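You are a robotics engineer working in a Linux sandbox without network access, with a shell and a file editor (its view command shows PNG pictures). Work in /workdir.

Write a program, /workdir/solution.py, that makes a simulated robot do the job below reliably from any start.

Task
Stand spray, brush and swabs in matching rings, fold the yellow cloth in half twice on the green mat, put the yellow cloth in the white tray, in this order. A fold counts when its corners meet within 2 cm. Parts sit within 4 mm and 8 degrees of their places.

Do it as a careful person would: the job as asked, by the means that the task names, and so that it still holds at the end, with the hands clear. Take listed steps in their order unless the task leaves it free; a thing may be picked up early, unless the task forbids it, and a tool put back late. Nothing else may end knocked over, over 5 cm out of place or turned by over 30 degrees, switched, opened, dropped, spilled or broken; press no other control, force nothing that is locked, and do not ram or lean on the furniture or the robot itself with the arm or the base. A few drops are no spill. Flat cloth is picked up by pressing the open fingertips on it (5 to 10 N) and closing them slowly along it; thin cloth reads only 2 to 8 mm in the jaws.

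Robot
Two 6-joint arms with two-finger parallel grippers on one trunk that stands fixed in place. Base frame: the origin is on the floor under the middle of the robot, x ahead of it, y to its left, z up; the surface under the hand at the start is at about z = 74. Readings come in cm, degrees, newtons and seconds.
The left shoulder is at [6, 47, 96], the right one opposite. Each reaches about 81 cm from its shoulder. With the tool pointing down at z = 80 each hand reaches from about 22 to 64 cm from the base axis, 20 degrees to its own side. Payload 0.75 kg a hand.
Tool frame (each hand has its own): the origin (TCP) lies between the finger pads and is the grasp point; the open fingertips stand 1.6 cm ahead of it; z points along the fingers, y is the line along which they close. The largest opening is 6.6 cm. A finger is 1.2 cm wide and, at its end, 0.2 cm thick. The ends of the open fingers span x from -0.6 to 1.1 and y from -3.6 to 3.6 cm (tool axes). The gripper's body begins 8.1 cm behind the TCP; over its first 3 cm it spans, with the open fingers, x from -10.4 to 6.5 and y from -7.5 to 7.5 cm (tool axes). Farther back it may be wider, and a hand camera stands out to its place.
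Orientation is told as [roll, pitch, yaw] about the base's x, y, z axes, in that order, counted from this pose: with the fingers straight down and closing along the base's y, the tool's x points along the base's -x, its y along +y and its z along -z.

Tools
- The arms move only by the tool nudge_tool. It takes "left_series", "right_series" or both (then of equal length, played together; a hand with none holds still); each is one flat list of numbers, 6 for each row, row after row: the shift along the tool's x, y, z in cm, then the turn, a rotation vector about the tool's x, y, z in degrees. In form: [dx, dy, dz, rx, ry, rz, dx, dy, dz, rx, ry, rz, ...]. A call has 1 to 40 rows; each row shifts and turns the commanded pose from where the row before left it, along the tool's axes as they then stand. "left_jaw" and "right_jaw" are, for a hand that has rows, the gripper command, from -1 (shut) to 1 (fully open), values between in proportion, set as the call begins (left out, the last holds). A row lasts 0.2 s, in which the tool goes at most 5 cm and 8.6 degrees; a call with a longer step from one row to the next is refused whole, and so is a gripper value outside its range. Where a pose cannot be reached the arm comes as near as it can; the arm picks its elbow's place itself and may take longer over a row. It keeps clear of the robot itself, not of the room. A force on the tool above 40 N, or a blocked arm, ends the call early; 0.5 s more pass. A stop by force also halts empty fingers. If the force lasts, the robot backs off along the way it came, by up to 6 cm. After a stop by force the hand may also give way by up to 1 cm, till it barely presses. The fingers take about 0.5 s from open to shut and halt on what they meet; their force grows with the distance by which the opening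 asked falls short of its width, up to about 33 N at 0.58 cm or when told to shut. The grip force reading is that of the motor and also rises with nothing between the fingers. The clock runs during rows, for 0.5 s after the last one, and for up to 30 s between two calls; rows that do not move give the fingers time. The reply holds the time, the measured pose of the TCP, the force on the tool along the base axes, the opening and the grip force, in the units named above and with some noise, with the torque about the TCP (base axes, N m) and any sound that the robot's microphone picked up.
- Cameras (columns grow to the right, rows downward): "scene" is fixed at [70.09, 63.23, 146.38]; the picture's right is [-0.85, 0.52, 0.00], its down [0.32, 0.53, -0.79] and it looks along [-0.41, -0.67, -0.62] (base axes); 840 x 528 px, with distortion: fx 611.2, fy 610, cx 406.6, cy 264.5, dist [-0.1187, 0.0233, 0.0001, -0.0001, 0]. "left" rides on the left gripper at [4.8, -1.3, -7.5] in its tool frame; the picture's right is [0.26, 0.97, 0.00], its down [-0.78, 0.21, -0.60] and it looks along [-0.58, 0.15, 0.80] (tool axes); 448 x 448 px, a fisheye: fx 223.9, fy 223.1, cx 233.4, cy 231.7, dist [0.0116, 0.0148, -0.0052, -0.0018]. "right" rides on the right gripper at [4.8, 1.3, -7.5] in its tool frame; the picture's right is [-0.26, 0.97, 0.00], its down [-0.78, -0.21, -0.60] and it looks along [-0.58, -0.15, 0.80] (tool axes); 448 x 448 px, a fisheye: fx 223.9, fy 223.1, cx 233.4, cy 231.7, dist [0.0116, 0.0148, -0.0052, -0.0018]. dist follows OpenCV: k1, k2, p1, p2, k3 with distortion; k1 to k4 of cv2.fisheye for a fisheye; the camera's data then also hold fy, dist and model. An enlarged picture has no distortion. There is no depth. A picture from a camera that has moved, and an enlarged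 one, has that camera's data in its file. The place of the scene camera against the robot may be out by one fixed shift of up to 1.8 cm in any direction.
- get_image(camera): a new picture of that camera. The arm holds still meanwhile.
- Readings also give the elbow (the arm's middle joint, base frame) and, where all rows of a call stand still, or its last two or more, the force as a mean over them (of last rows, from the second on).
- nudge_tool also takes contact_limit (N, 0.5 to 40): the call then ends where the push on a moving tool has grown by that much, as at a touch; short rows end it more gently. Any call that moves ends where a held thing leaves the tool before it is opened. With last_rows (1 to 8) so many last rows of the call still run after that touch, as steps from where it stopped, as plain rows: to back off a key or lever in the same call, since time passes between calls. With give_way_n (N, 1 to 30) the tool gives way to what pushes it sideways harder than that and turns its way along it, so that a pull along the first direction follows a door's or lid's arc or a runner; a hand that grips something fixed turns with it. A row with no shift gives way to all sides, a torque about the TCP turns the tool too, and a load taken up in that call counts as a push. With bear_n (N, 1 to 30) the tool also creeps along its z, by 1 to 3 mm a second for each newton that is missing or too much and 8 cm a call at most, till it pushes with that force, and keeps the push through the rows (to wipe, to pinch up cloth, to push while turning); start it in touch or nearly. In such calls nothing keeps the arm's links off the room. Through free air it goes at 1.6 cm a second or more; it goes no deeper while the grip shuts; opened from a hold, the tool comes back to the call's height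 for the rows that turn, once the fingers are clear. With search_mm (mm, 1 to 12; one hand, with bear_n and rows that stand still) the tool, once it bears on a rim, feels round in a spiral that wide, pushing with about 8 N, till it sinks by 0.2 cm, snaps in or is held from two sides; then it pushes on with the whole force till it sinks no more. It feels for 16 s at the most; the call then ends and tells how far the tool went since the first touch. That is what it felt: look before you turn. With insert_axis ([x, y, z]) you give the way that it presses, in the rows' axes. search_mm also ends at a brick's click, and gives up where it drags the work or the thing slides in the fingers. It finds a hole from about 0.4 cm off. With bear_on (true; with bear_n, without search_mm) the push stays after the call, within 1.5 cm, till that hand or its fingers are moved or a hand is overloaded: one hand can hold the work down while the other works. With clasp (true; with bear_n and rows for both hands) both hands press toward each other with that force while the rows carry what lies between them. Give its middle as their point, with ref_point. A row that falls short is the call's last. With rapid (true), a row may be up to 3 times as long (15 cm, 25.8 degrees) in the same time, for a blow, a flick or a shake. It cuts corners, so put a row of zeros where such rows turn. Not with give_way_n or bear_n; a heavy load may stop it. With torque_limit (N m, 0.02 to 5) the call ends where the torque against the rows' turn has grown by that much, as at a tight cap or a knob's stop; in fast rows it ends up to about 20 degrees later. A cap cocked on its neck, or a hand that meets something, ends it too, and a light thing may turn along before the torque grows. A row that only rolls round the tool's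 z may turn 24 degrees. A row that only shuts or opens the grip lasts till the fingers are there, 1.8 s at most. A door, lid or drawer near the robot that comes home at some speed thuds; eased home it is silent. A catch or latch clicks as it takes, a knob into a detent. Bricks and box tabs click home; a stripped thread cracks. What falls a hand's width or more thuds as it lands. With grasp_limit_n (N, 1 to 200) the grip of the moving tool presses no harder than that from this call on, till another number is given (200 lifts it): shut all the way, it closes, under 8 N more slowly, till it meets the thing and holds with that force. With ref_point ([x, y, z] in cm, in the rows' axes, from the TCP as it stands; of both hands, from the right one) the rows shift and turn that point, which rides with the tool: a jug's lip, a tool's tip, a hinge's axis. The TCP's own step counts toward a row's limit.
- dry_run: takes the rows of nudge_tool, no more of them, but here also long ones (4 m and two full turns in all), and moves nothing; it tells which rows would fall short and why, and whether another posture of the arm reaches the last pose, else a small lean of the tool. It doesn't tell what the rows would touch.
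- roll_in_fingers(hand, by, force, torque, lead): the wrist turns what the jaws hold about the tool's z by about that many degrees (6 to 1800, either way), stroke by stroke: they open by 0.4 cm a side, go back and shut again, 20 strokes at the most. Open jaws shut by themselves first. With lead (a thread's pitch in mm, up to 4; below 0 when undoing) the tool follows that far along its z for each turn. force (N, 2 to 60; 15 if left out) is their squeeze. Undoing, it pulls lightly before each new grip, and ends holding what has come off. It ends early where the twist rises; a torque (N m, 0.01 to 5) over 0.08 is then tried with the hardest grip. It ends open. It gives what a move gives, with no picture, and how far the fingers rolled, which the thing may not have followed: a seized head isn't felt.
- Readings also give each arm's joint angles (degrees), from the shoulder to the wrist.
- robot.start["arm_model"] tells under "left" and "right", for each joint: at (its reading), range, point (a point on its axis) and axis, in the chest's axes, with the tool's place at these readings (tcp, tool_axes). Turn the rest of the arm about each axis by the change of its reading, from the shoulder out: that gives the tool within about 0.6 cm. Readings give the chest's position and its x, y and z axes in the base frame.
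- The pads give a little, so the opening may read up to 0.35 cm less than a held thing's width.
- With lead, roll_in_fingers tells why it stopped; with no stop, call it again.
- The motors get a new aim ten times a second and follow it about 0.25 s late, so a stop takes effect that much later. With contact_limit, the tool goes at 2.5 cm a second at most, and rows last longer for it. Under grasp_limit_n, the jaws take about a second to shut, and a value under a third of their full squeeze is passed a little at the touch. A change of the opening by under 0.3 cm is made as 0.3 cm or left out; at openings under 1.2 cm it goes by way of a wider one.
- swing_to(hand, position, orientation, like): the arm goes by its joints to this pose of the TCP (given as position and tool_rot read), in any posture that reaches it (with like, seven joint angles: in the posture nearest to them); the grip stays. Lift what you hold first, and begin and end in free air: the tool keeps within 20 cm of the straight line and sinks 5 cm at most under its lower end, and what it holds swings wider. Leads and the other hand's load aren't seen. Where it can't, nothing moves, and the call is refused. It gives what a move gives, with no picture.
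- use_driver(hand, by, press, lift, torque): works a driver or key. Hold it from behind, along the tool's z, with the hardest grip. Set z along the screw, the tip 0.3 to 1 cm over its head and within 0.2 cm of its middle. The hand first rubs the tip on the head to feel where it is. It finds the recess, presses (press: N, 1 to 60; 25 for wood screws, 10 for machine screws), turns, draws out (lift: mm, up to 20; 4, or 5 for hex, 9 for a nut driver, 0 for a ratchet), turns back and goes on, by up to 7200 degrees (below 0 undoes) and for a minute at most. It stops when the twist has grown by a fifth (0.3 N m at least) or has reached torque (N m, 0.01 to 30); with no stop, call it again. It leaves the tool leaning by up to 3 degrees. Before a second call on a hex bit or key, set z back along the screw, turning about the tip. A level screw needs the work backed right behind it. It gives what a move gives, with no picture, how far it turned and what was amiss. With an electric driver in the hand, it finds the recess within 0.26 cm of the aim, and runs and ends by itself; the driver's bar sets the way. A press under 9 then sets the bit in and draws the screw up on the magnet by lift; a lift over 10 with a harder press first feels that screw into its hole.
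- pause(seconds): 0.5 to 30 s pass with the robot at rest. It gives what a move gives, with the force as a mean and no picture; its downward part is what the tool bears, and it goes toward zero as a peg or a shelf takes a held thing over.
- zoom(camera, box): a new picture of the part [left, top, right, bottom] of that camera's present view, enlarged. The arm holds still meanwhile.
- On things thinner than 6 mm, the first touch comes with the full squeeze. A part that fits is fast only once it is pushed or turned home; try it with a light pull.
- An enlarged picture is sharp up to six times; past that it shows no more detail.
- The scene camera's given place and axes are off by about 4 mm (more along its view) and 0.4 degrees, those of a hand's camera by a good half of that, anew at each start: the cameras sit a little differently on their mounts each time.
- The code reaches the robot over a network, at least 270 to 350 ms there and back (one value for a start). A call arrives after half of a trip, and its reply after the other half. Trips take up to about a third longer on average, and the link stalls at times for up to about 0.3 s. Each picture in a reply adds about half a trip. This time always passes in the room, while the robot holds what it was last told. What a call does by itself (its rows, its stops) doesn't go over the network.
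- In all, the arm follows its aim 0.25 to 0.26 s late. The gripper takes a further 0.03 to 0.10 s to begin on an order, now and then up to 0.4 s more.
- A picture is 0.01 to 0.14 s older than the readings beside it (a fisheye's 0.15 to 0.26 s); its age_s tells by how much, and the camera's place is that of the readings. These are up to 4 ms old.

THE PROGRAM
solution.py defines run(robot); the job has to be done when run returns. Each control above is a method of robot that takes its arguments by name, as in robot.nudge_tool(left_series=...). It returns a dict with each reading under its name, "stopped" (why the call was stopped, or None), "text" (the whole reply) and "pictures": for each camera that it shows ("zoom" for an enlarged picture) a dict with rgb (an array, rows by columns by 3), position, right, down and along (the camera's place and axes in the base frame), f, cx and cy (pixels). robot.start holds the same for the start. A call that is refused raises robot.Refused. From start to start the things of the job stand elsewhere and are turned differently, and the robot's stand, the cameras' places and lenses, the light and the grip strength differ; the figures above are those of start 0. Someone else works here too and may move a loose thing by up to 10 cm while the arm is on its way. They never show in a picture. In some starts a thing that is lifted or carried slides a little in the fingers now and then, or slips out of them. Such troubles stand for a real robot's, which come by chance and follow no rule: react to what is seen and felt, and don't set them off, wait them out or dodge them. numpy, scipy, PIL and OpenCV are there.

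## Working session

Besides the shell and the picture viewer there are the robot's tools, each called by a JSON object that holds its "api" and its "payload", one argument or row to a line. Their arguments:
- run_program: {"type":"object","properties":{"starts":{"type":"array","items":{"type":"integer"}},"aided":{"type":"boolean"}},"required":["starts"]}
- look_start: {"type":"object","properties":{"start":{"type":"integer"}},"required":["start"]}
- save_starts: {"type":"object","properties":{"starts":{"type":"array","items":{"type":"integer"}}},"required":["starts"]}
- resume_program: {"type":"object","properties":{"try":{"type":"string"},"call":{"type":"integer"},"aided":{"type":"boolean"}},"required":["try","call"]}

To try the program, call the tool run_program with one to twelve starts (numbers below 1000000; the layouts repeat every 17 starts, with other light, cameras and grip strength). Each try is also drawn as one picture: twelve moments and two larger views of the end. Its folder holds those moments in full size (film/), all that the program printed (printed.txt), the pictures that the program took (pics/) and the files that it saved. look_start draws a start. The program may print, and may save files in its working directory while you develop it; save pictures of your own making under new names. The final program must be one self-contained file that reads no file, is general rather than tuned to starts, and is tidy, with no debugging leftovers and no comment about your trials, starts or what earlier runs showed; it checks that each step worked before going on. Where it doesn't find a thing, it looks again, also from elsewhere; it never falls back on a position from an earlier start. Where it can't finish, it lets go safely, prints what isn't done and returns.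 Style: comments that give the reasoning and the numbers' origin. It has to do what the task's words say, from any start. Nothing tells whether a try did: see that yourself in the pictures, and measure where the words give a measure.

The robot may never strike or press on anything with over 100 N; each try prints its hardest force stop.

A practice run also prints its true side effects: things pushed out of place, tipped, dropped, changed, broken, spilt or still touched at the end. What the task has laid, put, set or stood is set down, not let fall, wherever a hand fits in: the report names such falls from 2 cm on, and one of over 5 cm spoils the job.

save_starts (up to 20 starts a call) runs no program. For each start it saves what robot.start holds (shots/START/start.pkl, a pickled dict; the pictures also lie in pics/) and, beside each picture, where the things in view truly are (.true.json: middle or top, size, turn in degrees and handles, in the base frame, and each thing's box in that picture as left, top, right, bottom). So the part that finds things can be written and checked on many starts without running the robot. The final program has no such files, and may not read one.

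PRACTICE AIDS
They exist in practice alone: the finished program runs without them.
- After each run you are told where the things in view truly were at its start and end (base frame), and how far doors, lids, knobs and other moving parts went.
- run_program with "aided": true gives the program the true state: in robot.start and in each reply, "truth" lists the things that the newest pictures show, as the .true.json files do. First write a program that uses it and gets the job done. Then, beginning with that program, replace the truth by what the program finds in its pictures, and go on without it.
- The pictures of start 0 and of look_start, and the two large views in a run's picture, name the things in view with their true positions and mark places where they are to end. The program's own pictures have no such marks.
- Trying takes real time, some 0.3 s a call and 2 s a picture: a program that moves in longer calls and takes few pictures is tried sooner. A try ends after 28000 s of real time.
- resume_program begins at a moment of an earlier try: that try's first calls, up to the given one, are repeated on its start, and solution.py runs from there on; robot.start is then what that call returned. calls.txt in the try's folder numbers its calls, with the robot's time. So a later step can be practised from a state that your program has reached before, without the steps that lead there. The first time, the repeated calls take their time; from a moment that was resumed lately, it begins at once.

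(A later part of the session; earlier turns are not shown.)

```bash
cd /workdir/src; cat b_rig.py
```

```text
# ---------------------------------------------------------------- the robot

FULL_OPENING = 6.6
TIP = 1.6            # the fingertips stand this far ahead of the TCP
# Friction lets each joint rest anywhere within so many degrees of its aim (measured with small steps).
DEAD_BAND = np.array([0.14, 1.05, 0.42, 0.12, 0.23, 0.12])
# How far the joints' zero marks (degrees) and the arm's base (cm) may be off, and how well one look places the hand.
OFFSET_SPREAD = np.array([1, 1, 1, 3, 3, 3, 0.5, 0.5, 0.5])
LOOK_SPREAD = np.repeat([0.25, 0.7], 3)
SAG = 0.033          # degrees that the shoulder hangs lower for each further cm of reach (measured)


def finger_corners(opening, side):
    """Corners of one finger in the tool frame: a wedge that widens from its tip to 5.2 by 2.7 cm."""
    levels = ((TIP, 0.6, 0.0, 0.3), (-3.5, 2.7, 0.0, 2.7), (-8.1, 2.3, 0.0, 2.7))
    return np.array([[x, side * (opening / 2 + y), z]
                     for z, half, *faces in levels for x in (-half, half) for y in faces])


class Hand:
    """One hand: its readings, its arm's geometry, and how far it truly lies from where it is read.

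    Most of that error comes from the joints' zero marks, which are off by a few degrees. These offsets are
    learnt from what the hand's camera sees. The rest is kept as it is from one look to the next.
    """

    def __init__(self, name, start):
        self.name = name
        self.side = 1 if name == "left" else -1
        model = start["arm_model"][name]
        chain = np.array([model["point"][k] for k in (1, 3, 5)] + [model["tcp"]], float)
        self.shoulder = start["chest position"] + chain[0] @ start["chest axes"]
        self.upper_arm, self.forearm, self.wrist_to_tcp = length(np.diff(chain, axis=0))
        self.offsets, self.rest = np.zeros(9), np.zeros(6)   # of six joints and the arm's base; a shift and a turn
        self.knowledge, self.evidence = np.diag(OFFSET_SPREAD ** -2), np.zeros(9)   # their normal equations
        self.slack = np.zeros(6)   # where each joint's aim lies in its dead band
        self.first_posture = list(start[name + "_joint angles"])
        self.note(start)
        self.anchor()

    def note(self, reply):
        angles = Rotation.from_euler("xyz", reply[self.name + "_tool_rot"], degrees=True)
        self.read = np.array(reply[self.name + "_position"], float), angles.as_matrix() @ FINGERS_DOWN
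        self.opening = reply[self.name + "_finger_gap"]
        self.correct()

    def influence(self, read):
        return np.c_[self.jacobian(read), np.eye(6, 3)]

    def error(self, read):
        """The shift, and the turn about the TCP, from a read pose to the true one."""
        error = self.influence(read) @ self.offsets + self.rest
        return error[:3], turn(error[3:])

    def correct(self, shift=np.zeros(3), rotation=np.eye(3), learn=False):
        """Move the true pose. With `learn`, all of it has been measured, and it tells about the joints."""
        influence, known = self.influence(self.read), self.error(self.read)
        self.shift, self.rotation = known[0] + shift, rotation @ known[1]
        self.pose = self.read[0] + self.shift, self.rotation @ self.read[1]
        error = np.r_[self.shift, turn_vector(self.rotation)]
        if learn:
            weighted = influence.T / LOOK_SPREAD ** 2
            self.knowledge, self.evidence = self.knowledge + weighted @ influence, self.evidence + weighted @ error
            self.offsets = np.linalg.solve(self.knowledge, self.evidence)
        self.rest = error - influence @ self.offsets

    def as_read(self, pose):
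        shift, rotation = self.shift, self.rotation
        for _ in range(2):
            shift, rotation = self.error((pose[0] - shift, rotation.T @ pose[1]))
        return pose[0] - shift, rotation.T @ pose[1]

    def elbow_and_wrist(self, read):
        wrist = read[0] - self.wrist_to_tcp * read[1][:, 2]
        span = wrist - self.shoulder
        along = (length(span) + (self.upper_arm ** 2 - self.forearm ** 2) / length(span)) / 2
        rise = np.sqrt(max(self.upper_arm ** 2 - along ** 2, 4.0))
        return self.shoulder + along * unit(span) + rise * across(unit(span), UP), wrist

    def spans(self, elbow, wrist, spare):
        """Whether the arm has so many cm of its length left. The shoulder's range ends 8.8 degrees above level."""
        return (length(wrist - self.shoulder) < self.upper_arm + self.forearm - spare
                and unit(elbow - self.shoulder)[2] > np.sin(np.radians(10)))

    def within_reach(self, pose, pivot=np.zeros(3)):
        """A pose, leant about a point of the tool away from the shoulder as far as reach asks for."""
        point, hinge = pose[0] + pose[1] @ pivot, heading(bearing(pose[0] - self.shoulder) - 90)
        for lean in range(60):
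            axes = turn(hinge * lean) @ pose[1]
            leant = point - axes @ pivot, axes
            if self.spans(*self.elbow_and_wrist(self.as_read(leant)), 2.0):
                break
        return leant

    def reaches(self, pose):
        """Whether the arm takes a pose with something to spare at each of its limits."""
        read = self.as_read(pose)
        elbow, wrist = self.elbow_and_wrist(read)
        _, closing, fingers = read[1].T
        # The last joint's turn, counted on from that of an upright tool so that it doesn't wrap round.
        upright, hinge = wrap(bearing(wrist - self.shoulder) - bearing(closing) + 90), np.cross(wrist - elbow, fingers)
        roll = upright + wrap(np.degrees(np.arctan2(np.cross(hinge, closing) @ fingers, hinge @ closing)) - upright)
        # That joint ends at 175 degrees. A wrist that is straight, or bent the other way, spins the forearm.
        return (self.spans(elbow, wrist, 1.2) and abs(roll) < 169
                and unit(wrist - elbow) @ fingers < np.cos(np.radians(20))
                and unit(hinge) @ unit(np.cross(UP, wrist - self.shoulder)) > np.cos(np.radians(120)))

    def jacobian(self, read):
        """How the tool shifts and turns for one degree of each of the six joints."""
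        elbow, wrist = self.elbow_and_wrist(read)
        hinge, forearm, tool = unit(np.cross(UP, wrist - self.shoulder)), unit(wrist - elbow), read[1][:, 2]
        axes = np.array([UP, hinge, hinge, forearm, unit(np.cross(forearm, tool)), tool])
        pivots = np.array([self.shoulder, self.shoulder, elbow, wrist, wrist, wrist])
        return np.c_[np.radians(np.cross(axes, read[0] - pivots)), axes].T

    def joint_steps(self, start, end):
        """The joints' steps between two near poses (damped, for a stretched arm)."""
        jacobian = self.jacobian(end)
        step = np.r_[end[0] - start[0], turn_vector(end[1] @ start[1].T)]
        return np.linalg.solve(jacobian.T @ jacobian + 1e-4 * np.eye(6), jacobian.T @ step)

    def aim_for(self, read):
        """The command under which the arm, with its present slack, rests at a pose."""
        lag = self.slack.copy()
        lag[1] -= SAG * (length((read[0] - self.shoulder)[:2]) - 30)
        step = self.jacobian(read) @ lag
        return read[0] + step[:3], turn(step[3:]) @ read[1]

    def lead(self, start, end):
        """The command for a short step: each joint that has to move is aimed across its dead band first."""
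        # The factor lets a step of a tenth of the band ask for all of it, yet ignores the readings' noise.
        self.slack = np.clip(self.slack + 20 * self.joint_steps(start, end), -DEAD_BAND, DEAD_BAND)
        return self.aim_for(end)

    def anchor(self):
        """Count further steps from where the hand has got to."""
        self.goal, self.aim = self.read, self.aim_for(self.read)


def steps_between(starts, ends, step, angle):
    """Several hands' moves, cut into as many equal steps as the longest needs."""
    count = max(max(length(b[0] - a[0]) / step, length(turn_vector(b[1] @ a[1].T)) / angle, 1)
                for a, b in zip(starts, ends))
    count = int(np.ceil(count))
    return [[blend(a, b, (k + 1) / count) for a, b in zip(starts, ends)] for k in range(count)]


class Rig:
    """The robot's controls, in true poses."""

    def __init__(self, robot):
        self.robot = robot
        self.left, self.right = self.hands = Hand("left", robot.start), Hand("right", robot.start)
        self.scene_error = np.zeros(3), np.eye(3)
        self.gains = {}   # each camera's white balance

    def play(self, hands, stages, jaws=None, hold=0, **options):
        """Lead the commanded poses through stages (one pose a hand). Returns why it was stopped, or None."""
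        aims = [[hand.aim for hand in hands]]
        for stage in stages:
            aims += steps_between(aims[-1], stage, 4.9, 8.4)   # the limits of a row
        aims += aims[-1:] * hold
        rows = np.array([[np.r_[(b[0] - a[0]) @ a[1], turn_vector(a[1].T @ b[1])] for a, b in zip(*pair)]
                         for pair in zip(aims, aims[1:])]).round(4)
        for hand, opening in (jaws or {}).items():
            options[hand.name + "_jaw"] = float(np.clip(2 * opening / FULL_OPENING - 1, -1, 1))
        for first in range(0, len(rows), 40):
            series = {hand.name + "_series": rows[first:first + 40, k].ravel().tolist() for k, hand in enumerate(hands)}
            reply = self.robot.nudge_tool(**series, **options)
            for hand in self.hands:
                hand.note(reply)
            # A row that is out of reach is the call's last, and a stop makes the measured pose the commanded one.
            short = re.search(r"as far as the arm can: row (\d+)", reply["text"])
            for hand, aim in zip(hands, aims[min(first + (int(short[1]) if short else 40), len(rows))]):
                hand.aim = aim
                if reply["stopped"]:
                    hand.goal, hand.aim, hand.slack = hand.read, hand.read, np.zeros(6)
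            LOG.call(self, hands, reply, options)  # dbg
            if short or reply["stopped"]:
                break
        return reply["stopped"]

    def move(self, paths, step=3.0, pressing=False, **options):
        """Take hands through lists of true poses, `step` cm to a row of 0.2 s.

        With `pressing`, what a hand falls short is kept as a push, and the next move goes on from the goal.
        """
        hands = list(paths)
        last, stages = [hand.goal for hand in hands], []
        for poses in zip(*paths.values()):
            for reads in steps_between(last, [hand.as_read(pose) for hand, pose in zip(hands, poses)], step, 6.5):
                stages.append([hand.lead(a, b) for hand, a, b in zip(hands, last, reads)])
                last = reads
        for hand, goal in zip(hands, last):
            hand.goal = goal
        stopped = self.play(hands, stages, **options)
        if not (pressing or stopped):
            for hand in hands:
                hand.anchor()
        return stopped

    def stay(self, hands, rows, **options):
        return self.play(hands, [[hand.aim for hand in hands]], hold=rows - 1, **options)

    def push(self, shifts, rows, **options):
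        """Shift the commands of hands that touch something, so that they keep their push."""
        self.play(list(shifts), [[(hand.aim[0] + shift * (k + 1) / rows, hand.aim[1]) for hand, shift in shifts.items()]
                                 for k in range(rows)], **options)

    def ease(self, hands):
        """Take a push back without moving."""
        for hand in hands:
            hand.goal = hand.read
        self.move({hand: [hand.pose] for hand in hands}, hold=1)

    def unwind(self, hand, pose):
        """Go to a pose by the joints, into the posture of the start: for an arm that has run into its limits."""
        point, axes = hand.as_read(pose)
        angles = Rotation.from_matrix(axes @ FINGERS_DOWN).as_euler("xyz", degrees=True)
        hand.note(self.robot.swing_to(hand=hand.name, position=point.tolist(), orientation=angles.tolist(),
                                      like=hand.first_posture))
        hand.goal, hand.aim, hand.slack = hand.read, hand.read, np.zeros(6)

    def look(self, hand=None, box=None):
        """A picture from a hand's camera or the scene camera, whole or enlarged, in its true place."""
        camera = hand.name if hand else "scene"
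        if box is None:
            picture = self.robot.get_image(camera=camera)["pictures"][camera]
        else:
            picture = self.robot.zoom(camera=camera, box=box)["pictures"]["zoom"]
        if self.gains.get(camera) is None:
            self.gains[camera] = white_balance(picture["rgb"])
        view = View(picture, self.gains[camera])
        LOG.picture(self, hand, view)  # dbg
        if hand is None:
            return view.moved(*self.scene_error, view.eye)
        view = view.moved(hand.shift, hand.rotation, hand.read[0])
        point, axes = hand.pose
        for side in (1, -1):
            corners = finger_corners(hand.opening, side)
            # Points along all chords, since a fisheye bends the finger's edges.
            chords = corners[:, None, None] + np.linspace(0, 1, 5)[:, None] * (corners - corners[:, None])[:, :, None]
            chords = chords.reshape(-1, 3)
            view.block(point + chords[chords[:, 2] > -6] @ axes.T, margin=0.02 * view.f[0])
        if view.fisheye:
            pixels = np.dstack(np.meshgrid(*map(np.arange, view.size)))
            # The lens shows 61 degrees to each side, and the gripper's body fills what looks backward.
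            rays = view.rays(pixels)
            view.blocked |= (rays @ view.axes[:, 2] < np.cos(np.radians(61))) | (rays @ axes[:, 2] < 0.1)
        return view

    def enlarge(self, hand, whole, points, margin):
        """An enlarged picture of some points, with a margin in cm; `whole` is the camera's present view."""
        pixels = whole.project(points)
        middle = (pixels.min(0) + pixels.max(0)) / 2
        half = np.ptp(pixels, axis=0) / 2 + margin * whole.f / length(np.mean(points, 0) - whole.eye)
        half = whole.size * np.clip((half / whole.size).max(), 1 / 12, 1 / 3)   # sharp up to six times
        middle = np.clip(middle, half, whole.size - half)
        return self.look(hand, [int(x) for x in np.r_[middle - half, middle + half]])
```

```bash
cd /workdir/src; cat d_solids.py
```

```text
# ---------------------------------------------------------------- round things and their rings

class Item:
    """A round thing that goes into the ring of its colour. All sizes are measured on the things."""

    def __init__(self, name, colour, radius, body, crown, height, grip, slot, telltale):
        self.name, self.colour = name, colour
        self.radius, self.body = radius, body       # the coloured cylinder
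        self.crown, self.height = crown, height     # radius and top of the cap, bristles or swab heads
        self.grip = grip                            # where the fingers take it, from its foot
        self.slot = slot                            # its ring's place, left of the middle ring
        self.telltale = telltale                    # colour and height of a part that shows well over the ring
        self.bore, self.rim = radius + 0.075, radius + 0.405

    def outline(self, foot, axis, eye):
        """The edges of the coloured cylinder: (colour, points, outward normals)."""
        edge = limb(foot, axis, self.radius, eye)
        bevel = 0.15
        foot_seen = (eye - foot) @ axis < 0
        span = (edge, 360 - edge) if foot_seen else (-edge, edge)
        points, normals = arc(foot + axis * bevel, axis, self.radius - bevel, eye, *span, 18)
        return [(self.colour, *flanks(foot, axis, self.radius, 0.3, self.body - 0.3, eye, 16)),
                (self.colour, points + bevel * normals, normals)]

    def outline_over_ring(self, foot, eye):
        return [(self.colour, *flanks(foot, UP, self.radius, RING_HEIGHT + 0.6, self.body - 0.2, eye, 12))]

    def ring_outline(self, foot, eye, filled=False):
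        """The ring against the tray, and its lit top face against its shaded walls."""
        edge, top = limb(foot, UP, self.rim, eye), foot + UP * RING_HEIGHT
        near = [(self.colour, *flanks(foot, UP, self.rim, 0.3, RING_HEIGHT - 0.3, eye, 7)),
                (self.colour, *arc(foot, UP, self.rim, eye, -edge, edge, 16)),
                ("white", *arc(top, UP, self.rim, eye, -edge, edge, 16))]
        if filled:
            return near + self.outline_over_ring(foot, eye)
        bore, outward = arc(top, UP, self.bore, eye, 0, 350, 36)
        return near + [(self.colour, *arc(top, UP, self.rim, eye, edge, 360 - edge, 16)), ("white", bore, -outward)]

    def surface(self, foot, axis):
        return np.r_[tube(foot, axis, self.radius, 0, self.body), tube(foot, axis, self.crown, self.body, self.height)]


# The grip leaves the fingertips over the ring when the thing is home, and lies over its centre of mass.
ITEMS = (Item("spray", "blue", 1.6, 7.8, 1.0, 11.2, 6.0, 6.6, ("blue", 7.2)),
         Item("brush", "red", 1.1, 5.3, 0.95, 8.5, 4.9, 0.0, ("black", 7.7)),
         Item("swabs", "black", 1.4, 6.7, 1.25, 8.0, 5.2, -6.2, ("black", 5.8)))
RING_HEIGHT = 3.0
TRAY_FLOOR, TRAY_RIM = TABLE + 0.4, TABLE + 2.4
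TRAY_SIZE, WALL, WELL_SIZE = np.array([25.9, 20.6]), 0.33, 19.9
# From the tray's middle, along it and to its left: the middle ring, and the middle of the well for the cloth.
RING_FROM_MIDDLE, WELL_FROM_MIDDLE = np.array([10.1, -0.2, 0]), np.array([-2.7, 0, 0])


def limb(foot, axis, radius, eye):
    """The angle, from the side that faces the eye, at which a cylinder turns out of sight."""
    return np.degrees(np.arccos(min(radius / length(np.cross(eye - foot, axis)), 0.99)))


def spokes(axis, first, angles):
    angles = np.radians(angles)[:, None]
    return np.cos(angles) * first + np.sin(angles) * np.cross(axis, first)


def arc(middle, axis, radius, eye, start, end, count):
    """Points of a circle, with the outward normals of the planes in which the eye sees it there."""
    radial = spokes(axis, across(axis, eye - middle), np.linspace(start, end, count))
    points = middle + radius * radial
    normals = unit(np.cross(np.cross(axis, radial), points - eye))
    return points, normals * np.sign((normals * radial).sum(1))[:, None]


def flanks(foot, axis, radius, low, high, eye, count):
    edge = limb(foot, axis, radius, eye)
    normals = np.repeat(spokes(axis, across(axis, eye - foot), [-edge, edge]), count, 0)
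    return foot + radius * normals + np.tile(np.linspace(low, high, count), 2)[:, None] * axis, normals


def tube(foot, axis, radius, low, high):
    radial = spokes(axis, across(axis, np.array([0.48, 0.6, 0.64])), np.arange(0, 360, 30))
    levels = np.linspace(low, high, int((high - low) / 0.7) + 2)
    return (foot + radius * radial + levels[:, None, None] * axis).reshape(-1, 3)


# Weights on red, green and blue that make the step from a grey ground to each colour about 1, once it is
# divided by the brightness. "white" is for a lit face beside a shaded one.
TINTS = {"blue": np.array([-3.0, 0, 3.0]), "red": np.array([2.2, -2.2, 0]), "black": -np.ones(3), "white": np.ones(3)}


def brightness(colours):
    return colours.sum(-1) + 40   # the 40 keeps the grain of dark pixels down


def tint(colours, colour):
    return -np.log(brightness(colours)) if colour == "black" else colours @ TINTS[colour] / brightness(colours)


def contrast(views, outline):
    """How well an outline that may be 3 mm off parts its colour from the ground: 0 to about 1."""
    total, count = 0.0, 10.0   # an outline that is hardly seen gets no high mark
    for view in views:
        for colour, points, normals in outline(view.eye):
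            if colour != "white":
                inside, outside = view.colours(points - 0.35 * normals), view.colours(points + 0.35 * normals)
                step = tint(inside, colour) - tint(outside, colour)
                seen = view.shows(points + 0.35 * normals)
                total += np.clip(step / 0.5, -0.5, 1)[seen].sum()
                count += seen.sum()
    return total / count


def coloured(views, colour, points):
    """Which points show a colour in some view."""
    found = np.zeros(points.shape[:-1], bool)
    for view in views:
        colours = view.colours(points)
        if colour == "black":   # no hue to go by: it is what is much darker than most of the picture
            match = brightness(colours) < 0.58 * np.median(brightness(view.smooth[view.blocked == 0]))
        else:
            match = tint(colours, colour) > 0.5
        found |= match & view.shows(points)
    return found


def table_grid(middle, half, step):
    steps = np.arange(-half, half + 1e-6, step)
    return at_height(middle, TABLE) + np.stack(np.meshgrid(steps, steps, [0.0]), -1).reshape(-1, 3)


def nearest_edges(view, colour, points, normals, reach):
    """How far along its normal each point's edge lies, whether there is one, and the picture's grain in cm."""
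    pixel = length(points - view.eye).mean() / view.f[0]
    half, span = max(1.2 * pixel, reach / 8), max(reach, 2.5 * pixel)
    offsets = np.linspace(-span, span, 25)
    inside, outside = (view.colours(points[:, None] + (offsets + side * half)[:, None] * normals[:, None])
                       for side in (-1, 1))
    # From afar only a step toward the right colour counts. Close by, any sharp step does: gloss washes
    # the colour out at a cylinder's sides, and a thing in its ring has the same colour on both.
    steps = (inside - outside) @ TINTS[colour] if reach > 0.2 else 2.5 * length(inside - outside)
    steps /= brightness(inside.mean(1))[:, None]
    peak = np.argmax(steps * (1 - 0.35 * (offsets / span) ** 2), 1)
    height = steps[np.arange(len(points)), peak]
    mass = np.clip(steps - 0.6 * height[:, None], 0, None) + 1e-9
    mass *= np.abs(offsets - offsets[peak][:, None]) < 1.5 * half
    return mass @ offsets / mass.sum(1), (height > 0.1) & (peak > 0) & (peak < 24), pixel


def fit_edges(views, outline, spread, reach=1.0):
    """Least squares fit of outline(x, view) to the edges in some views, from x = 0 give or take `spread`.

    Returns x and the share of the visible outline that then lies on an edge.
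    """
    x, prior = np.zeros(len(spread)), np.diag(np.array(spread, float) ** -2)
    for limit in np.r_[np.geomspace(reach, 0.15, 5), 0.1, 0.1]:
        slopes, misses, weights, fits = [], [], [], []
        for view in views:
            varied = [outline(x + 1e-3 * step, view) for step in np.eye(len(x))]
            for part, (colour, points, normals) in enumerate(outline(x, view)):
                miss, found, pixel = nearest_edges(view, colour, points, normals, limit)
                seen = view.shows(points)
                noise = np.hypot(0.8 * pixel, 0.015)
                scale = max(limit / 4, noise)
                slopes.append(np.stack([((other[part][1] - points) * normals).sum(1) / 1e-3 for other in varied], 1))
                misses.append(miss)
                weights.append((found & seen) / (1 + (miss / scale) ** 2) ** 2 / noise ** 2)
                fits.append((found & (np.abs(miss) < 1.5 * scale))[seen])
                LOG.edges(view, points, seen, found & (np.abs(miss) < 1.5 * scale), limit == reach and part == 0 and view is views[0])  # dbg
        slopes, misses, weights, fits = map(np.concatenate, (slopes, misses, weights, fits))
        x = x + np.linalg.solve(slopes.T * weights @ slopes + prior, slopes.T @ (weights * misses) - prior @ x)
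    LOG.draw(slopes.T * weights @ slopes + prior)  # dbg
    return x, fits.sum() / max(len(fits), 20)


def fit_item(views, item, foot, axis, spread, lean, reach=1.0):
    """An item's foot and axis near a guess, and how well they fit. It leans about the place of the grip."""
    first = across(axis, np.array([0.48, 0.6, 0.64]))
    sideways = np.array([first, np.cross(axis, first)])

    def place(x):
        leant = unit(axis + np.radians(x[3:]) @ sideways)
        return foot + x[:3] + item.grip * (axis - leant), leant

    x, fit = fit_edges(views, lambda x, view: item.outline(*place(x), view.eye), [*spread, lean, lean], reach)
    return *place(x), fit


class Tray:
    """The tray, placed by the foot of its middle ring and the bearing from its well to its rings."""

    def __init__(self, foot, yaw, filled):
        self.foot, self.yaw, self.filled = foot, yaw, filled   # filled: the items that stand in it
        self.middle = foot - turn(UP * yaw) @ RING_FROM_MIDDLE
        self.well = self.middle + turn(UP * yaw) @ WELL_FROM_MIDDLE

    def ring(self, item):
        return self.foot + heading(self.yaw + 90) * item.slot

    def holds(self, points, margin=0.0):
        local = (points - self.middle) @ turn(UP * self.yaw)
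        return (np.abs(local[..., :2]) < TRAY_SIZE / 2 + margin).all(-1)

    def solids(self):
        return ([tube(self.ring(item), UP, item.rim, 2, RING_HEIGHT) for item in ITEMS]
                + [item.surface(self.ring(item), UP) for item in self.filled])

    def walls(self):
        """Both edges of the walls' tops, which are lit even where the rings stand in deep shade."""
        (long, wide), points, normals = (TRAY_SIZE - WALL) / 2, [], []
        divider = WELL_FROM_MIDDLE[0] + (WELL_SIZE + WALL) / 2
        for angle, distance, half in ((0, long, wide), (0, divider, wide), (180, long, wide),
                                      (90, wide, long), (270, wide, long)):
            normal = heading(self.yaw + angle)
            line = np.outer(np.linspace(1 - half, half - 1, 14), np.cross(UP, normal))
            for side in (1, -1):
                points.append(at_height(self.middle, TRAY_RIM) + normal * (distance + side * WALL / 2) + line)
                normals.append(np.tile(normal * side, (14, 1)))
        return "white", np.concatenate(points), np.concatenate(normals)

    def outline(self, eye):
        return [part for item in ITEMS for part in item.ring_outline(self.ring(item), eye, item in self.filled)]

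    def fitted(self, view, about, tilt):
        """The tray as a hand's camera shows it near this guess, and how well it fits.

        It lies flat on the table, so what it seems to float or slant is the hand's own error: the shift and
        turn about a point that take this error out are returned too. `tilt` is the first guess of that turn.
        """
        def varied(x):
            tray = Tray(self.foot + [x[0], x[1], 0], self.yaw + x[2], self.filled)
            return tray, UP * x[3], turn([*(tilt + x[4:]), 0])

        def outline(x, view):
            tray, shift, rotation = varied(x)
            return [(colour, about + (points - about - shift) @ rotation, normals)
                    for colour, points, normals in tray.outline(view.eye) + [tray.walls()]]

        x, fit = fit_edges([view], outline, [1.0, 1.0, 4.0, 0.4, 1.5, 1.5], 1.0)
        return *varied(x), fit


def find_tray(views, grid, filled):
    """The tray from its blue and its red ring, which nothing else matches as a pair; or None."""
    def best_rings(item):
        feet = grid + UP * (TRAY_FLOOR - TABLE)
        wall = tube(np.zeros(3), UP, (item.bore + item.rim) / 2, RING_HEIGHT, RING_HEIGHT)[:12]
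        feet = feet[coloured(views, item.colour, feet + UP * 2.2)]
        feet = feet[coloured(views, item.colour, feet[:, None] + wall).mean(1) > 0.4]
        marks = [contrast(views, lambda eye: item.ring_outline(foot, eye, item in filled)) for foot in feet]
        return feet[np.argsort(marks)[::-1][:25]]

    blue, red = ITEMS[:2]
    reds, blues = best_rings(red), best_rings(blue)
    trays = [Tray(r, bearing(b - r) - 90, filled) for r in reds for b in blues
             if abs(length(b - r) - blue.slot) < 0.4]
    marks = [contrast(views, tray.outline) for tray in trays]
    P('tray marks', len(reds), len(blues), len(trays), np.max(marks, initial=0))  # dbg
    return trays[np.argmax(marks)] if trays and max(marks) > 0.3 else None


def find_standing(views, item, grid):
    """The best place on the grid for an upright item; None if nothing there looks like it."""
    feet = grid[coloured(views, item.colour, grid + UP * 1.5)]
    feet = feet[coloured(views, item.colour, feet[:, None] + np.outer([0.3, 3.0, item.body - 0.6], UP)).sum(1) >= 2]
    marks = [contrast(views, lambda eye: item.outline(foot, UP, eye)) for foot in feet]
    return feet[np.argmax(marks)] if marks and max(marks) > 0.3 else None


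def find_fallen(view, item, grid):
    """Guesses (mark, foot, axis) of a fallen item, one for each way that it may lie; the best first."""
    # The spray's label covers the middle of its body, so the colour is looked for near the ends.
    along, guesses = np.array([-0.45, -0.35, -0.25, -0.15, 0.38, 0.45]) * item.body, []
    beyond = np.array([-item.body / 2 - 1.0, item.height - item.body / 2 - 0.5])
    for rise, pitch in ((0.1, 0), (1.1, 17), (1.1, -17), (3.3, 0)):   # flat, propped on the tray, across the rings
        middles = grid + UP * (item.radius + rise)
        around = np.array([heading(angle) for angle in range(0, 360, 30)]) * 0.35 * item.body
        middles, best = middles[coloured([view], item.colour, middles[:, None] + around).any(1)], (0.55,)
        for yaw in range(0, 360, 10) if len(middles) else ():
            axis = turn(heading(yaw - 90) * pitch) @ heading(yaw)
            aside = unit(np.cross(axis, middles - view.eye))[:, None]

            def share(lengths, width):
                lines = middles[:, None] + np.outer(lengths, axis)
                return coloured([view], item.colour, np.hstack([lines + aside * width, lines - aside * width])).mean(1)

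            inner, outer = 0.7 * item.radius, item.radius + 0.4
            marks = share(along, inner) - share(along, outer) - 0.3 * share(beyond, inner)
            if marks.max() > best[0]:
                middle = middles[marks == marks.max()]
                best = marks.max(), middle[len(middle) // 2] - axis * item.body / 2, axis
        P('  fallen', rise, np.round(best[0], 2), *best[1:])  # dbg
        guesses += [best] if best[1:] else []
    return sorted(guesses, key=lambda guess: -guess[0])


def crown_shows(view, item, foot, axis):
    """How much the place of an item's cap, bristles or heads differs from the ground beside it."""
    line = foot + np.outer(np.linspace(item.body + 0.3, item.height - 0.2, 8), axis)
    aside = unit(np.cross(axis, foot - view.eye))
    steps = [view.colours(line + aside * side * 0.4 * item.crown) - view.colours(line + aside * side * (item.radius + 0.4))
             for side in (1, -1)]
    return np.minimum(*length(np.array(steps))).mean()


def fit_fallen(view, item, middle):
    """A fallen item near a place in a close view: its foot and axis, and how well they fit."""
    fits = []
    for _, foot, axis in find_fallen(view, item, table_grid(middle, 6, 0.3)):
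        foot, axis = max((foot, axis), (foot + axis * item.body, -axis), key=lambda end: crown_shows(view, item, *end))
        fits.append(fit_item([view], item, foot, axis, (0.7, 0.7, 0.7), 8, 0.8))
    return max(fits, key=lambda fitted: fitted[-1], default=(None, None, 0))


# ---------------------------------------------------------------- room for the gripper

# Lower and upper corners in the tool frame: the fingers' rail, the wrist, and the housing and the
# camera that stand out on either side (the camera is taken on both sides of the middle).
GRIPPER_BOXES = np.array([[[-3.2, -7.7, -12.0], [3.2, 7.7, -8.1]], [[-4.0, -4.0, -24.0], [4.0, 4.0, -12.0]],
                          [[-10.8, -2.6, -14.0], [-3.0, 2.6, -8.1]], [[3.0, -2.8, -10.0], [6.5, 2.8, -6.5]]])


def clearance(pose, opening, points):
    """The least distance from the gripper to some points, and from its body to the table."""
    local = (points - pose[0]) @ pose[1]
    x, y, z = np.abs(local[:, 0]), np.abs(local[:, 1]) - opening / 2, local[:, 2]
    # The wedge of finger_corners, and the bulge on its back near the root.
    half_width, thickness = np.interp(z, [-3.5, TIP], [2.7, 0.6]), np.interp(z, [-5, -3.5, TIP], [4.0, 2.7, 0.3])
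    beyond = np.c_[x - half_width, np.maximum(-y, y - thickness), np.maximum(z - TIP, -8.1 - z)]
    boxes = np.maximum(GRIPPER_BOXES[:, :1] - local, local - GRIPPER_BOXES[:, 1:])
    outside = np.concatenate([beyond[None], boxes])
    lowest = pose[0][2] + (GRIPPER_BOXES * pose[1][2]).min(1).sum(1).min()
    return min((length(np.maximum(outside, 0)) + np.minimum(outside.max(-1), 0)).min(), lowest - TABLE)


def backed(pose, distance):
    return pose[0] - distance * pose[1][:, 2], pose[1]


def raised(pose, height):
    return pose[0] + UP * height, pose[1]
```

```bash
cd /workdir/src; cat e_bench.py c_mat.py z_main.py
```

```text
# ---------------------------------------------------------------- what is known of the bench

TRAVEL = TABLE + 16.5   # at this height of the TCP the whole hand clears the standing spray
GOOD_FIT = 0.55         # a right fit has 0.7 and more of its outline on edges, a wrong one under 0.5
# From one posture to the next a hand's error changes by up to 5 degrees, and a fit finds its way over 2.
TILTS = sorted((np.array([x, y]) for x in (0, 3, -3) for y in (0, 2.5, -2.5, 5, -5)), key=length)


class Bench:
    """Where the mat, the tray and the loose items were last seen, and the ways to look for them."""

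    def __init__(self, robot):
        self.rig = Rig(robot)
        self.left, self.right = self.rig.hands
        self.mat = self.tray = None
        self.places = {}     # (foot, axis) of each item that isn't in its ring
        self.filled = []     # the items that are

    def locate(self, hand):
        """Correct a hand's pose by what its camera sees of the mat; returns the corrected view."""
        view, about = self.rig.look(hand), hand.pose[0]
        near, far = (register(view, self.mat, about, spread) for spread in ((0.4, 1.5), (1.0, 4.0)))
        # A large correction needs much of the border to bear it out; 100 points take two sides or more.
        shift, rotation, count = far if far[2] > max(1.15 * near[2], 100) else near
        P('locate', hand.name, shift, turn_vector(rotation), 'FAR' * (count != near[2]), count)  # dbg
        if count < 60:
            return view
        hand.correct(shift, rotation, learn=count > 100)
        return view.moved(shift, rotation, about)

    def survey(self):
        """Find the mat, and calibrate all three cameras on it."""
        scene = self.rig.look()
        self.mat = find_mat(scene)
        if self.mat is None:
            # The arms may hide it: with the hands apart, any of the cameras will do.
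            self.rig.move({hand: [(np.array([32, 22 * hand.side, TABLE + 30]), tool_axes(0))] for hand in self.rig.hands})
            scene = self.rig.look()
            self.mat = find_mat(scene) or find_mat(self.rig.look(self.left)) or find_mat(self.rig.look(self.right))
        if self.mat is None:
            raise Trouble("the green mat was not found")
        self.rig.move({hand: [(self.mat.middle + [-10, 13 * hand.side, 18], tool_axes(0))] for hand in self.rig.hands},
                      step=4.5, hold=1)
        errors = [register(self.rig.look(hand), self.mat, hand.pose[0], (2.0, 5.0)) for hand in self.rig.hands]
        if min(count for _, _, count in errors) < 60:
            raise Trouble("the hands' cameras don't show the green mat")
        # The arms know the base frame better than the scene camera does, so the mat is placed by them.
        common = at_height((errors[0][0] + errors[1][0]) / 2, 0)
        self.mat = Mat(self.mat.middle - common, self.mat.yaw)
        for hand, (shift, rotation, _) in zip(self.rig.hands, errors):
            hand.correct(shift - common, rotation, learn=True)
        P('survey', [e[2] for e in errors], self.left.offsets, self.right.offsets)  # dbg
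        self.rig.scene_error = register(scene, self.mat, scene.eye, (2.0, 0.5))[:2]
        P('mat', self.mat.middle, self.mat.yaw, self.left.shift, self.right.shift)  # dbg

    def parked(self, hand):
        """A pose beside the mat's near corner, out of the other hand's way."""
        return self.mat.middle + [-15, 28 * hand.side, 22], tool_axes(0)

    def park(self, *hands):
        """Take some hands, or both, out of the way."""
        if self.mat:
            self.travel({hand: self.parked(hand) for hand in hands or self.rig.hands}, step=4.0)

    def travel(self, poses, **options):
        """Take hands to poses by way of the travelling height."""
        def path(hand, goal):
            start, end = (hand.within_reach((at_height(pose[0], max(pose[0][2], TRAVEL)), pose[1]))
                          for pose in (hand.pose, goal))
            point, axes = blend(start, end, 0.5)
            # The shorter way round may lead through the end of the last joint; then take the other.
            twists = [wrap(bearing(pose[1][:, 1]) - 90 - bearing(pose[0] - hand.shoulder))
                      for pose in (start, (point, axes), end)]
            if abs(twists[1] - (twists[0] + twists[2]) / 2) > 90:
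                axes = axes @ turn(UP * 180)
            return [start, (point, axes), end, goal]

        stopped = self.rig.move({hand: path(hand, goal) for hand, goal in poses.items()}, hold=1, **options)
        stuck = [hand for hand, goal in poses.items() if length(hand.pose[0] - goal[0]) > 5]
        if stuck and not stopped:
            P('STUCK', [h.name for h in stuck])  # dbg
            for hand in stuck:
                self.rig.unwind(hand, self.parked(hand))
            self.rig.move({hand: path(hand, goal) for hand, goal in poses.items()}, hold=1, **options)

    def overview(self, spot):
        """Views of a spot from the right hand, above and in front of it, and from the scene camera."""
        hand = self.right
        yaw = bearing(spot - hand.shoulder)
        self.travel({hand: (at_height(spot, TABLE + 19) - heading(yaw) * 9, tool_axes(yaw, 25))},
                    jaws={hand: FULL_OPENING}, step=4.0)
        return [self.locate(hand), self.rig.look()]

    def overviews(self, spot):
        """One overview after another: first of a spot, then of the places round it."""
        for offset in ((0, 0), (4, 13), (4, -13), (-14, 8), (-14, -14), (0, 0)):
            yield self.overview(spot + np.r_[offset, 0])

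    def work_area(self):
        """The table as far as the right hand reaches."""
        grid = table_grid(self.right.shoulder, 80, 0.4)
        return grid[(length(grid - at_height(self.right.shoulder, TABLE)) < 80) & (grid[:, 0] > 20)]

    def find_tray(self):
        if not any(self.see_tray(views) for views in self.overviews(self.beyond_tray())):
            raise Trouble("the white tray was not found")

    def see_tray(self, views):
        """Follow the tray in the first view, the right hand's, or else look for it anew in all.

        Tells whether it was seen. If so, the hand's pose and that view are corrected by it.
        """
        def guesses():
            yield self.tray
            yield find_tray(views, self.work_area(), self.filled)

        about, fits = self.right.pose[0], []
        for guess, tilt in ((guess, tilt) for guess in guesses() if guess for tilt in TILTS):
            fits.append(guess.fitted(views[0], about, tilt))
            if fits[-1][-1] > 0.72:
                break
        tray, shift, rotation, fit = max(fits, key=lambda fitted: fitted[-1], default=(None, None, None, 0))
        if tray: P('tray', len(fits), tray.foot[:2], round(tray.yaw, 1), round(fit, 2), 'hand', shift[2].round(2), turn_vector(rotation)[:2].round(1), TRUE('white tray'))  # dbg
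        if fit > GOOD_FIT:
            self.tray, views[0] = tray, views[0].moved(shift, rotation, about)
            self.right.correct(shift, rotation)
        return fit > GOOD_FIT

    def beyond_tray(self):
        """The spot from which the rings and the things behind them show in one picture."""
        self.tray = self.tray or find_tray([self.rig.look()], self.work_area(), self.filled)
        if self.tray is None:
            return self.mat.middle + [8, -MAT_SIZE * 0.8, 0]   # the right arm's own part of the table
        return self.tray.foot + heading(self.tray.yaw) * 8

    def see_items(self, views):
        """Note where the loose items stand, on the table or in the tray's well; those not seen are forgotten."""
        grid = self.work_area()
        grid = grid[length(grid - self.tray.foot) < 40]
        grid = np.r_[grid[~self.tray.holds(grid, 0.5)], table_grid(self.tray.well, 7, 0.4) + UP * (TRAY_FLOOR - TABLE)]
        self.places = {}
        # Both views together leave the least doubt, but the two cameras may disagree by more than a thing's radius.
        for some in (views, views[:1]):
            for item in ITEMS:
                foot = None if item in self.filled or item in self.places else find_standing(some, item, grid)
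                if foot is not None:
                    foot, _, fit = fit_item(views[:1], item, foot, UP, (1, 1, 0.3), 0.1, 0.8)
                    P('found', item.name, foot, len(some), round(fit, 2), TRUE(NAMES[item.name]))  # dbg
                    if fit > GOOD_FIT:
                        self.places[item] = foot, UP

    def see_fallen(self, view, item):
        """Look for an item that has fallen over, first in a view and then from right above. Tells if it was found."""
        hand, grid = self.right, self.work_area()
        guesses = find_fallen(view, item, grid[length(grid - self.tray.foot) < 40])
        LOG.keep('far', view, item=item.name, thing=LOG.truth.get(NAMES[item.name]))  # dbg
        if not guesses:
            return False
        middle = guesses[0][1] + guesses[0][2] * item.height / 2
        yaw = bearing(middle - hand.shoulder)
        self.travel({hand: hand.within_reach((at_height(middle, TRAVEL) + heading(yaw) * 3, tool_axes(yaw)))})
        views = [self.locate(hand)]
        self.see_tray(views)
        close = self.rig.enlarge(hand, views[0], [middle], 9)
        foot, axis, fit = fit_fallen(close, item, middle)
        LOG.keep('fallen', close, views[0], item=item.name, middle=middle, thing=LOG.truth.get(NAMES[item.name])); P('FALLEN', item.name, round(fit, 2), foot is not None and (foot + axis * item.height / 2, axis), TRUE(NAMES[item.name]))  # dbg
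        if fit > GOOD_FIT:
            self.places[item] = foot, axis
        return fit > GOOD_FIT

    def solids(self, but=None):
        """Points on the rings and on the items, a list for each."""
        return self.tray.solids() + [item.surface(*place) for item, place in self.places.items() if item is not but]

    def obstacles(self, but=None):
        return np.concatenate(self.solids(but))


# ---------------------------------------------------------------- the mat as a landmark

def border(view, matches, weights):
    """The border of one colour's area to a fraction of a pixel: pixels, outward normals, colours within and beyond.

    The weights on red, green and blue make a measure that is high on that colour and low on its neighbours.
    """
    area = matches(cv2.GaussianBlur(view.rgb, (0, 0), 1.0)).astype(np.uint8)
    area = cv2.morphologyEx(area, cv2.MORPH_OPEN, np.ones((3, 3), np.uint8))
    contours = [c[:, 0] for c in cv2.findContours(area, cv2.RETR_LIST, cv2.CHAIN_APPROX_NONE)[0] if len(c) > 30]
    pixels = np.concatenate(contours + [np.zeros((1, 2))])[::2]
    soft = cv2.GaussianBlur(area.astype(np.float32), (0, 0), 2)
    normals = -unit(view.sample(np.dstack([cv2.Sobel(soft, -1, 1, 0), cv2.Sobel(soft, -1, 0, 1)]), pixels))
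    steps = np.linspace(-2.5, 3.5, 13)
    profile = view.sample(view.smooth, pixels[:, None] + steps[:, None] * normals[:, None])
    # The edge lies where the measure has fallen half way: the area under its normalised profile.
    chroma = profile @ weights
    high, low = chroma[:, :2].mean(1), chroma[:, -2:].mean(1)
    share = np.clip((chroma - low[:, None]) / np.maximum(high - low, 1)[:, None], 0, 1)
    offset = steps[0] + (share[:, 1:] + share[:, :-1]).sum(1) * (steps[1] - steps[0]) / 2
    keep = (high - low > 0.55 * high) & ((pixels > 5) & (pixels < view.size - 6)).all(1)
    return ((pixels + offset[:, None] * normals)[keep], normals[keep],
            profile[keep, :2].mean(1), profile[keep, -2:].mean(1))


def mat_border(view):
    """Where the green meets the grey table. A darker neighbour is a finger or an arm in front of the mat."""
    pixels, normals, within, beyond = border(view, is_green, np.array([-1.0, 1.0, 0.0]))
    keep = (beyond.max(1) > 0.7 * within.max(1)) & (hsv(beyond)[1] < 0.25)
    return pixels[keep], normals[keep]


def on_level(view, pixels, normals, z):
    """Border pixels and their normals, laid on a level."""
    points = view.on_level(pixels, z)
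    return points, unit(np.cross(UP, view.on_level(pixels + normals[:, ::-1] * [-1, 1], z) - points))


class Mat:
    def __init__(self, middle, yaw):
        self.middle, self.yaw = at_height(middle, MAT_TOP), yaw

    def outline(self):
        steps = np.arange(-MAT_SIZE / 2, MAT_SIZE / 2, 0.1)[:, None]
        normals = [heading(self.yaw + 90 * k) for k in range(4)]
        points = [self.middle + n * MAT_SIZE / 2 + steps * np.cross(UP, n) for n in normals]
        return np.concatenate(points), np.repeat(normals, len(steps), 0)

    def holds(self, points, margin=0.0):
        local = (points - self.middle) @ turn(UP * self.yaw)
        return np.abs(local[..., :2]).max(-1) < MAT_SIZE / 2 + margin


def find_mat(view):
    """The square of the mat's size on which most of the green border lies, or None."""
    points, normals = on_level(view, *mat_border(view), MAT_TOP)
    near = length(points[:, :2]) < 110   # no farther than the arms could work
    points, normals = points[near], normals[near]
    best, most = None, 60
    for yaw in np.arange(-45, 45, 0.5):
        middle, support = np.zeros(3), []
        for axis in (heading(yaw), heading(yaw + 90)):
            facing = normals @ axis
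            votes = (points @ axis - np.sign(facing) * MAT_SIZE / 2)[np.abs(facing) > 0.95]
            if len(votes) < 15:
                break
            # Opposite edges may disagree by 1 cm, as the camera's given height is off by up to 2 cm.
            apart = np.abs(votes[:, None] - votes)
            agree = votes[apart[np.argmax((apart < 1.5).sum(1))] < 1.5]
            middle += axis * agree.mean()
            support.append(np.exp(-(apart / 0.3) ** 2).sum() ** 0.5)
        if len(support) == 2 and sum(support) > most:
            best, most = Mat(middle, yaw), sum(support)
    return best


def register(view, mat, about, spread):
    """The shift and turn (about a point) that lay the mat's border in a view on its known outline.

    spread: how far the camera may be off, in cm and degrees. Also returns the number of points that fit.
    """
    pixels, normals = mat_border(view)
    rays, outward = view.rays(pixels), view.rays(pixels + normals)
    rays, outward = rays[rays[:, 2] < -0.15], outward[rays[:, 2] < -0.15]
    if len(rays) < 30:
        return np.zeros(3), np.eye(3), 0
    points, lines = mat.outline()
    tree, prior, error = cKDTree(points), np.diag(np.repeat(spread, 3) ** -2.0), np.zeros(6)
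    # Each round trusts only points within so many pixels of their line: wide first, then narrow.
    for scale in (25, 15, 10, 6, 4, 2.5, 1.5, 1, 1, 1):
        rotation = turn(error[3:])
        arm = rotation @ (view.eye - about)
        eye, ray, beside = about + arm + error[:3], rays @ rotation.T, outward @ rotation.T
        slant = np.maximum(-ray[:, 2], 0.03)
        apart, nearest = tree.query(eye + ray * ((eye[2] - MAT_TOP) / slant)[:, None])
        sight, normal = points[nearest] - eye, lines[nearest]
        # The miss is the ray's angle to the plane through the eye and the outline's tangent.
        plane = unit(np.cross(np.cross(UP, normal), sight))
        plane *= np.sign((plane * normal).sum(1))[:, None]
        distance = length(sight)[:, None]
        miss = (plane * ray).sum(1) * view.f[0]
        slopes = view.f[0] * np.c_[plane / distance, np.radians(np.cross(ray, plane) + np.cross(arm, plane) / distance)]
        same_side = (unit(beside - ray) * plane).sum(1) > 0.7
        close = apart < 3 * scale * distance[:, 0] / view.f[0] / slant + 0.1
        weights = same_side * close / (1 + (miss / scale) ** 2) ** 2
        weighted = slopes.T * weights / (2 * scale) ** 2
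        error -= np.linalg.solve(weighted @ slopes + prior, weighted @ miss + prior @ error)
    return error[:3], turn(error[3:]), int((weights > 0.25).sum())


V = dict(bias=np.zeros(2))  # dbg
# ---------------------------------------------------------------- the job

def run(robot):
    robot = LOG.wrap(robot)  # dbg
    bench = Bench(robot)
    standers, folder = [Stander(bench, item) for item in ITEMS], Folder(bench)
    steps = [(f"stand the {stander.item.name} in the {stander.item.colour} ring", stander.run) for stander in standers]
    steps += [("fold the cloth in half", folder.first_fold), ("fold it in half again", folder.second_fold),
              ("put it in the tray", folder.put_in_tray)]
    try:
        bench.survey()
        bench.park(bench.left)
        while steps:
            steps[0][1]()
            steps.pop(0)
        # The work on the cloth passes close to the rings.
        knocked = [stander.item.name for stander in standers if not stander.is_home()]
        print(f"Not done: no longer in its ring: {', '.join(knocked)}." if knocked else "The job is done.")
    except (Trouble, robot.Refused) as trouble:
        print(f"Stopped: {trouble}. Not done: {'; '.join(name for name, _ in steps)}.")
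        P('Trouble', trouble)  # dbg
    except Exception:  # dbg
        import traceback; P('Error', traceback.format_exc()[-900:].replace('\n', ' '))  # dbg
    # Whatever is still in the fingers is set down, and the hands are taken clear.
    for clear_up in [stander.put_back for stander in standers] + [folder.put_down, bench.park]:
        try:
            clear_up()
        except (Trouble, robot.Refused) as trouble:
            print(f"While clearing up: {trouble}.")
    LOG.save()  # dbg
```

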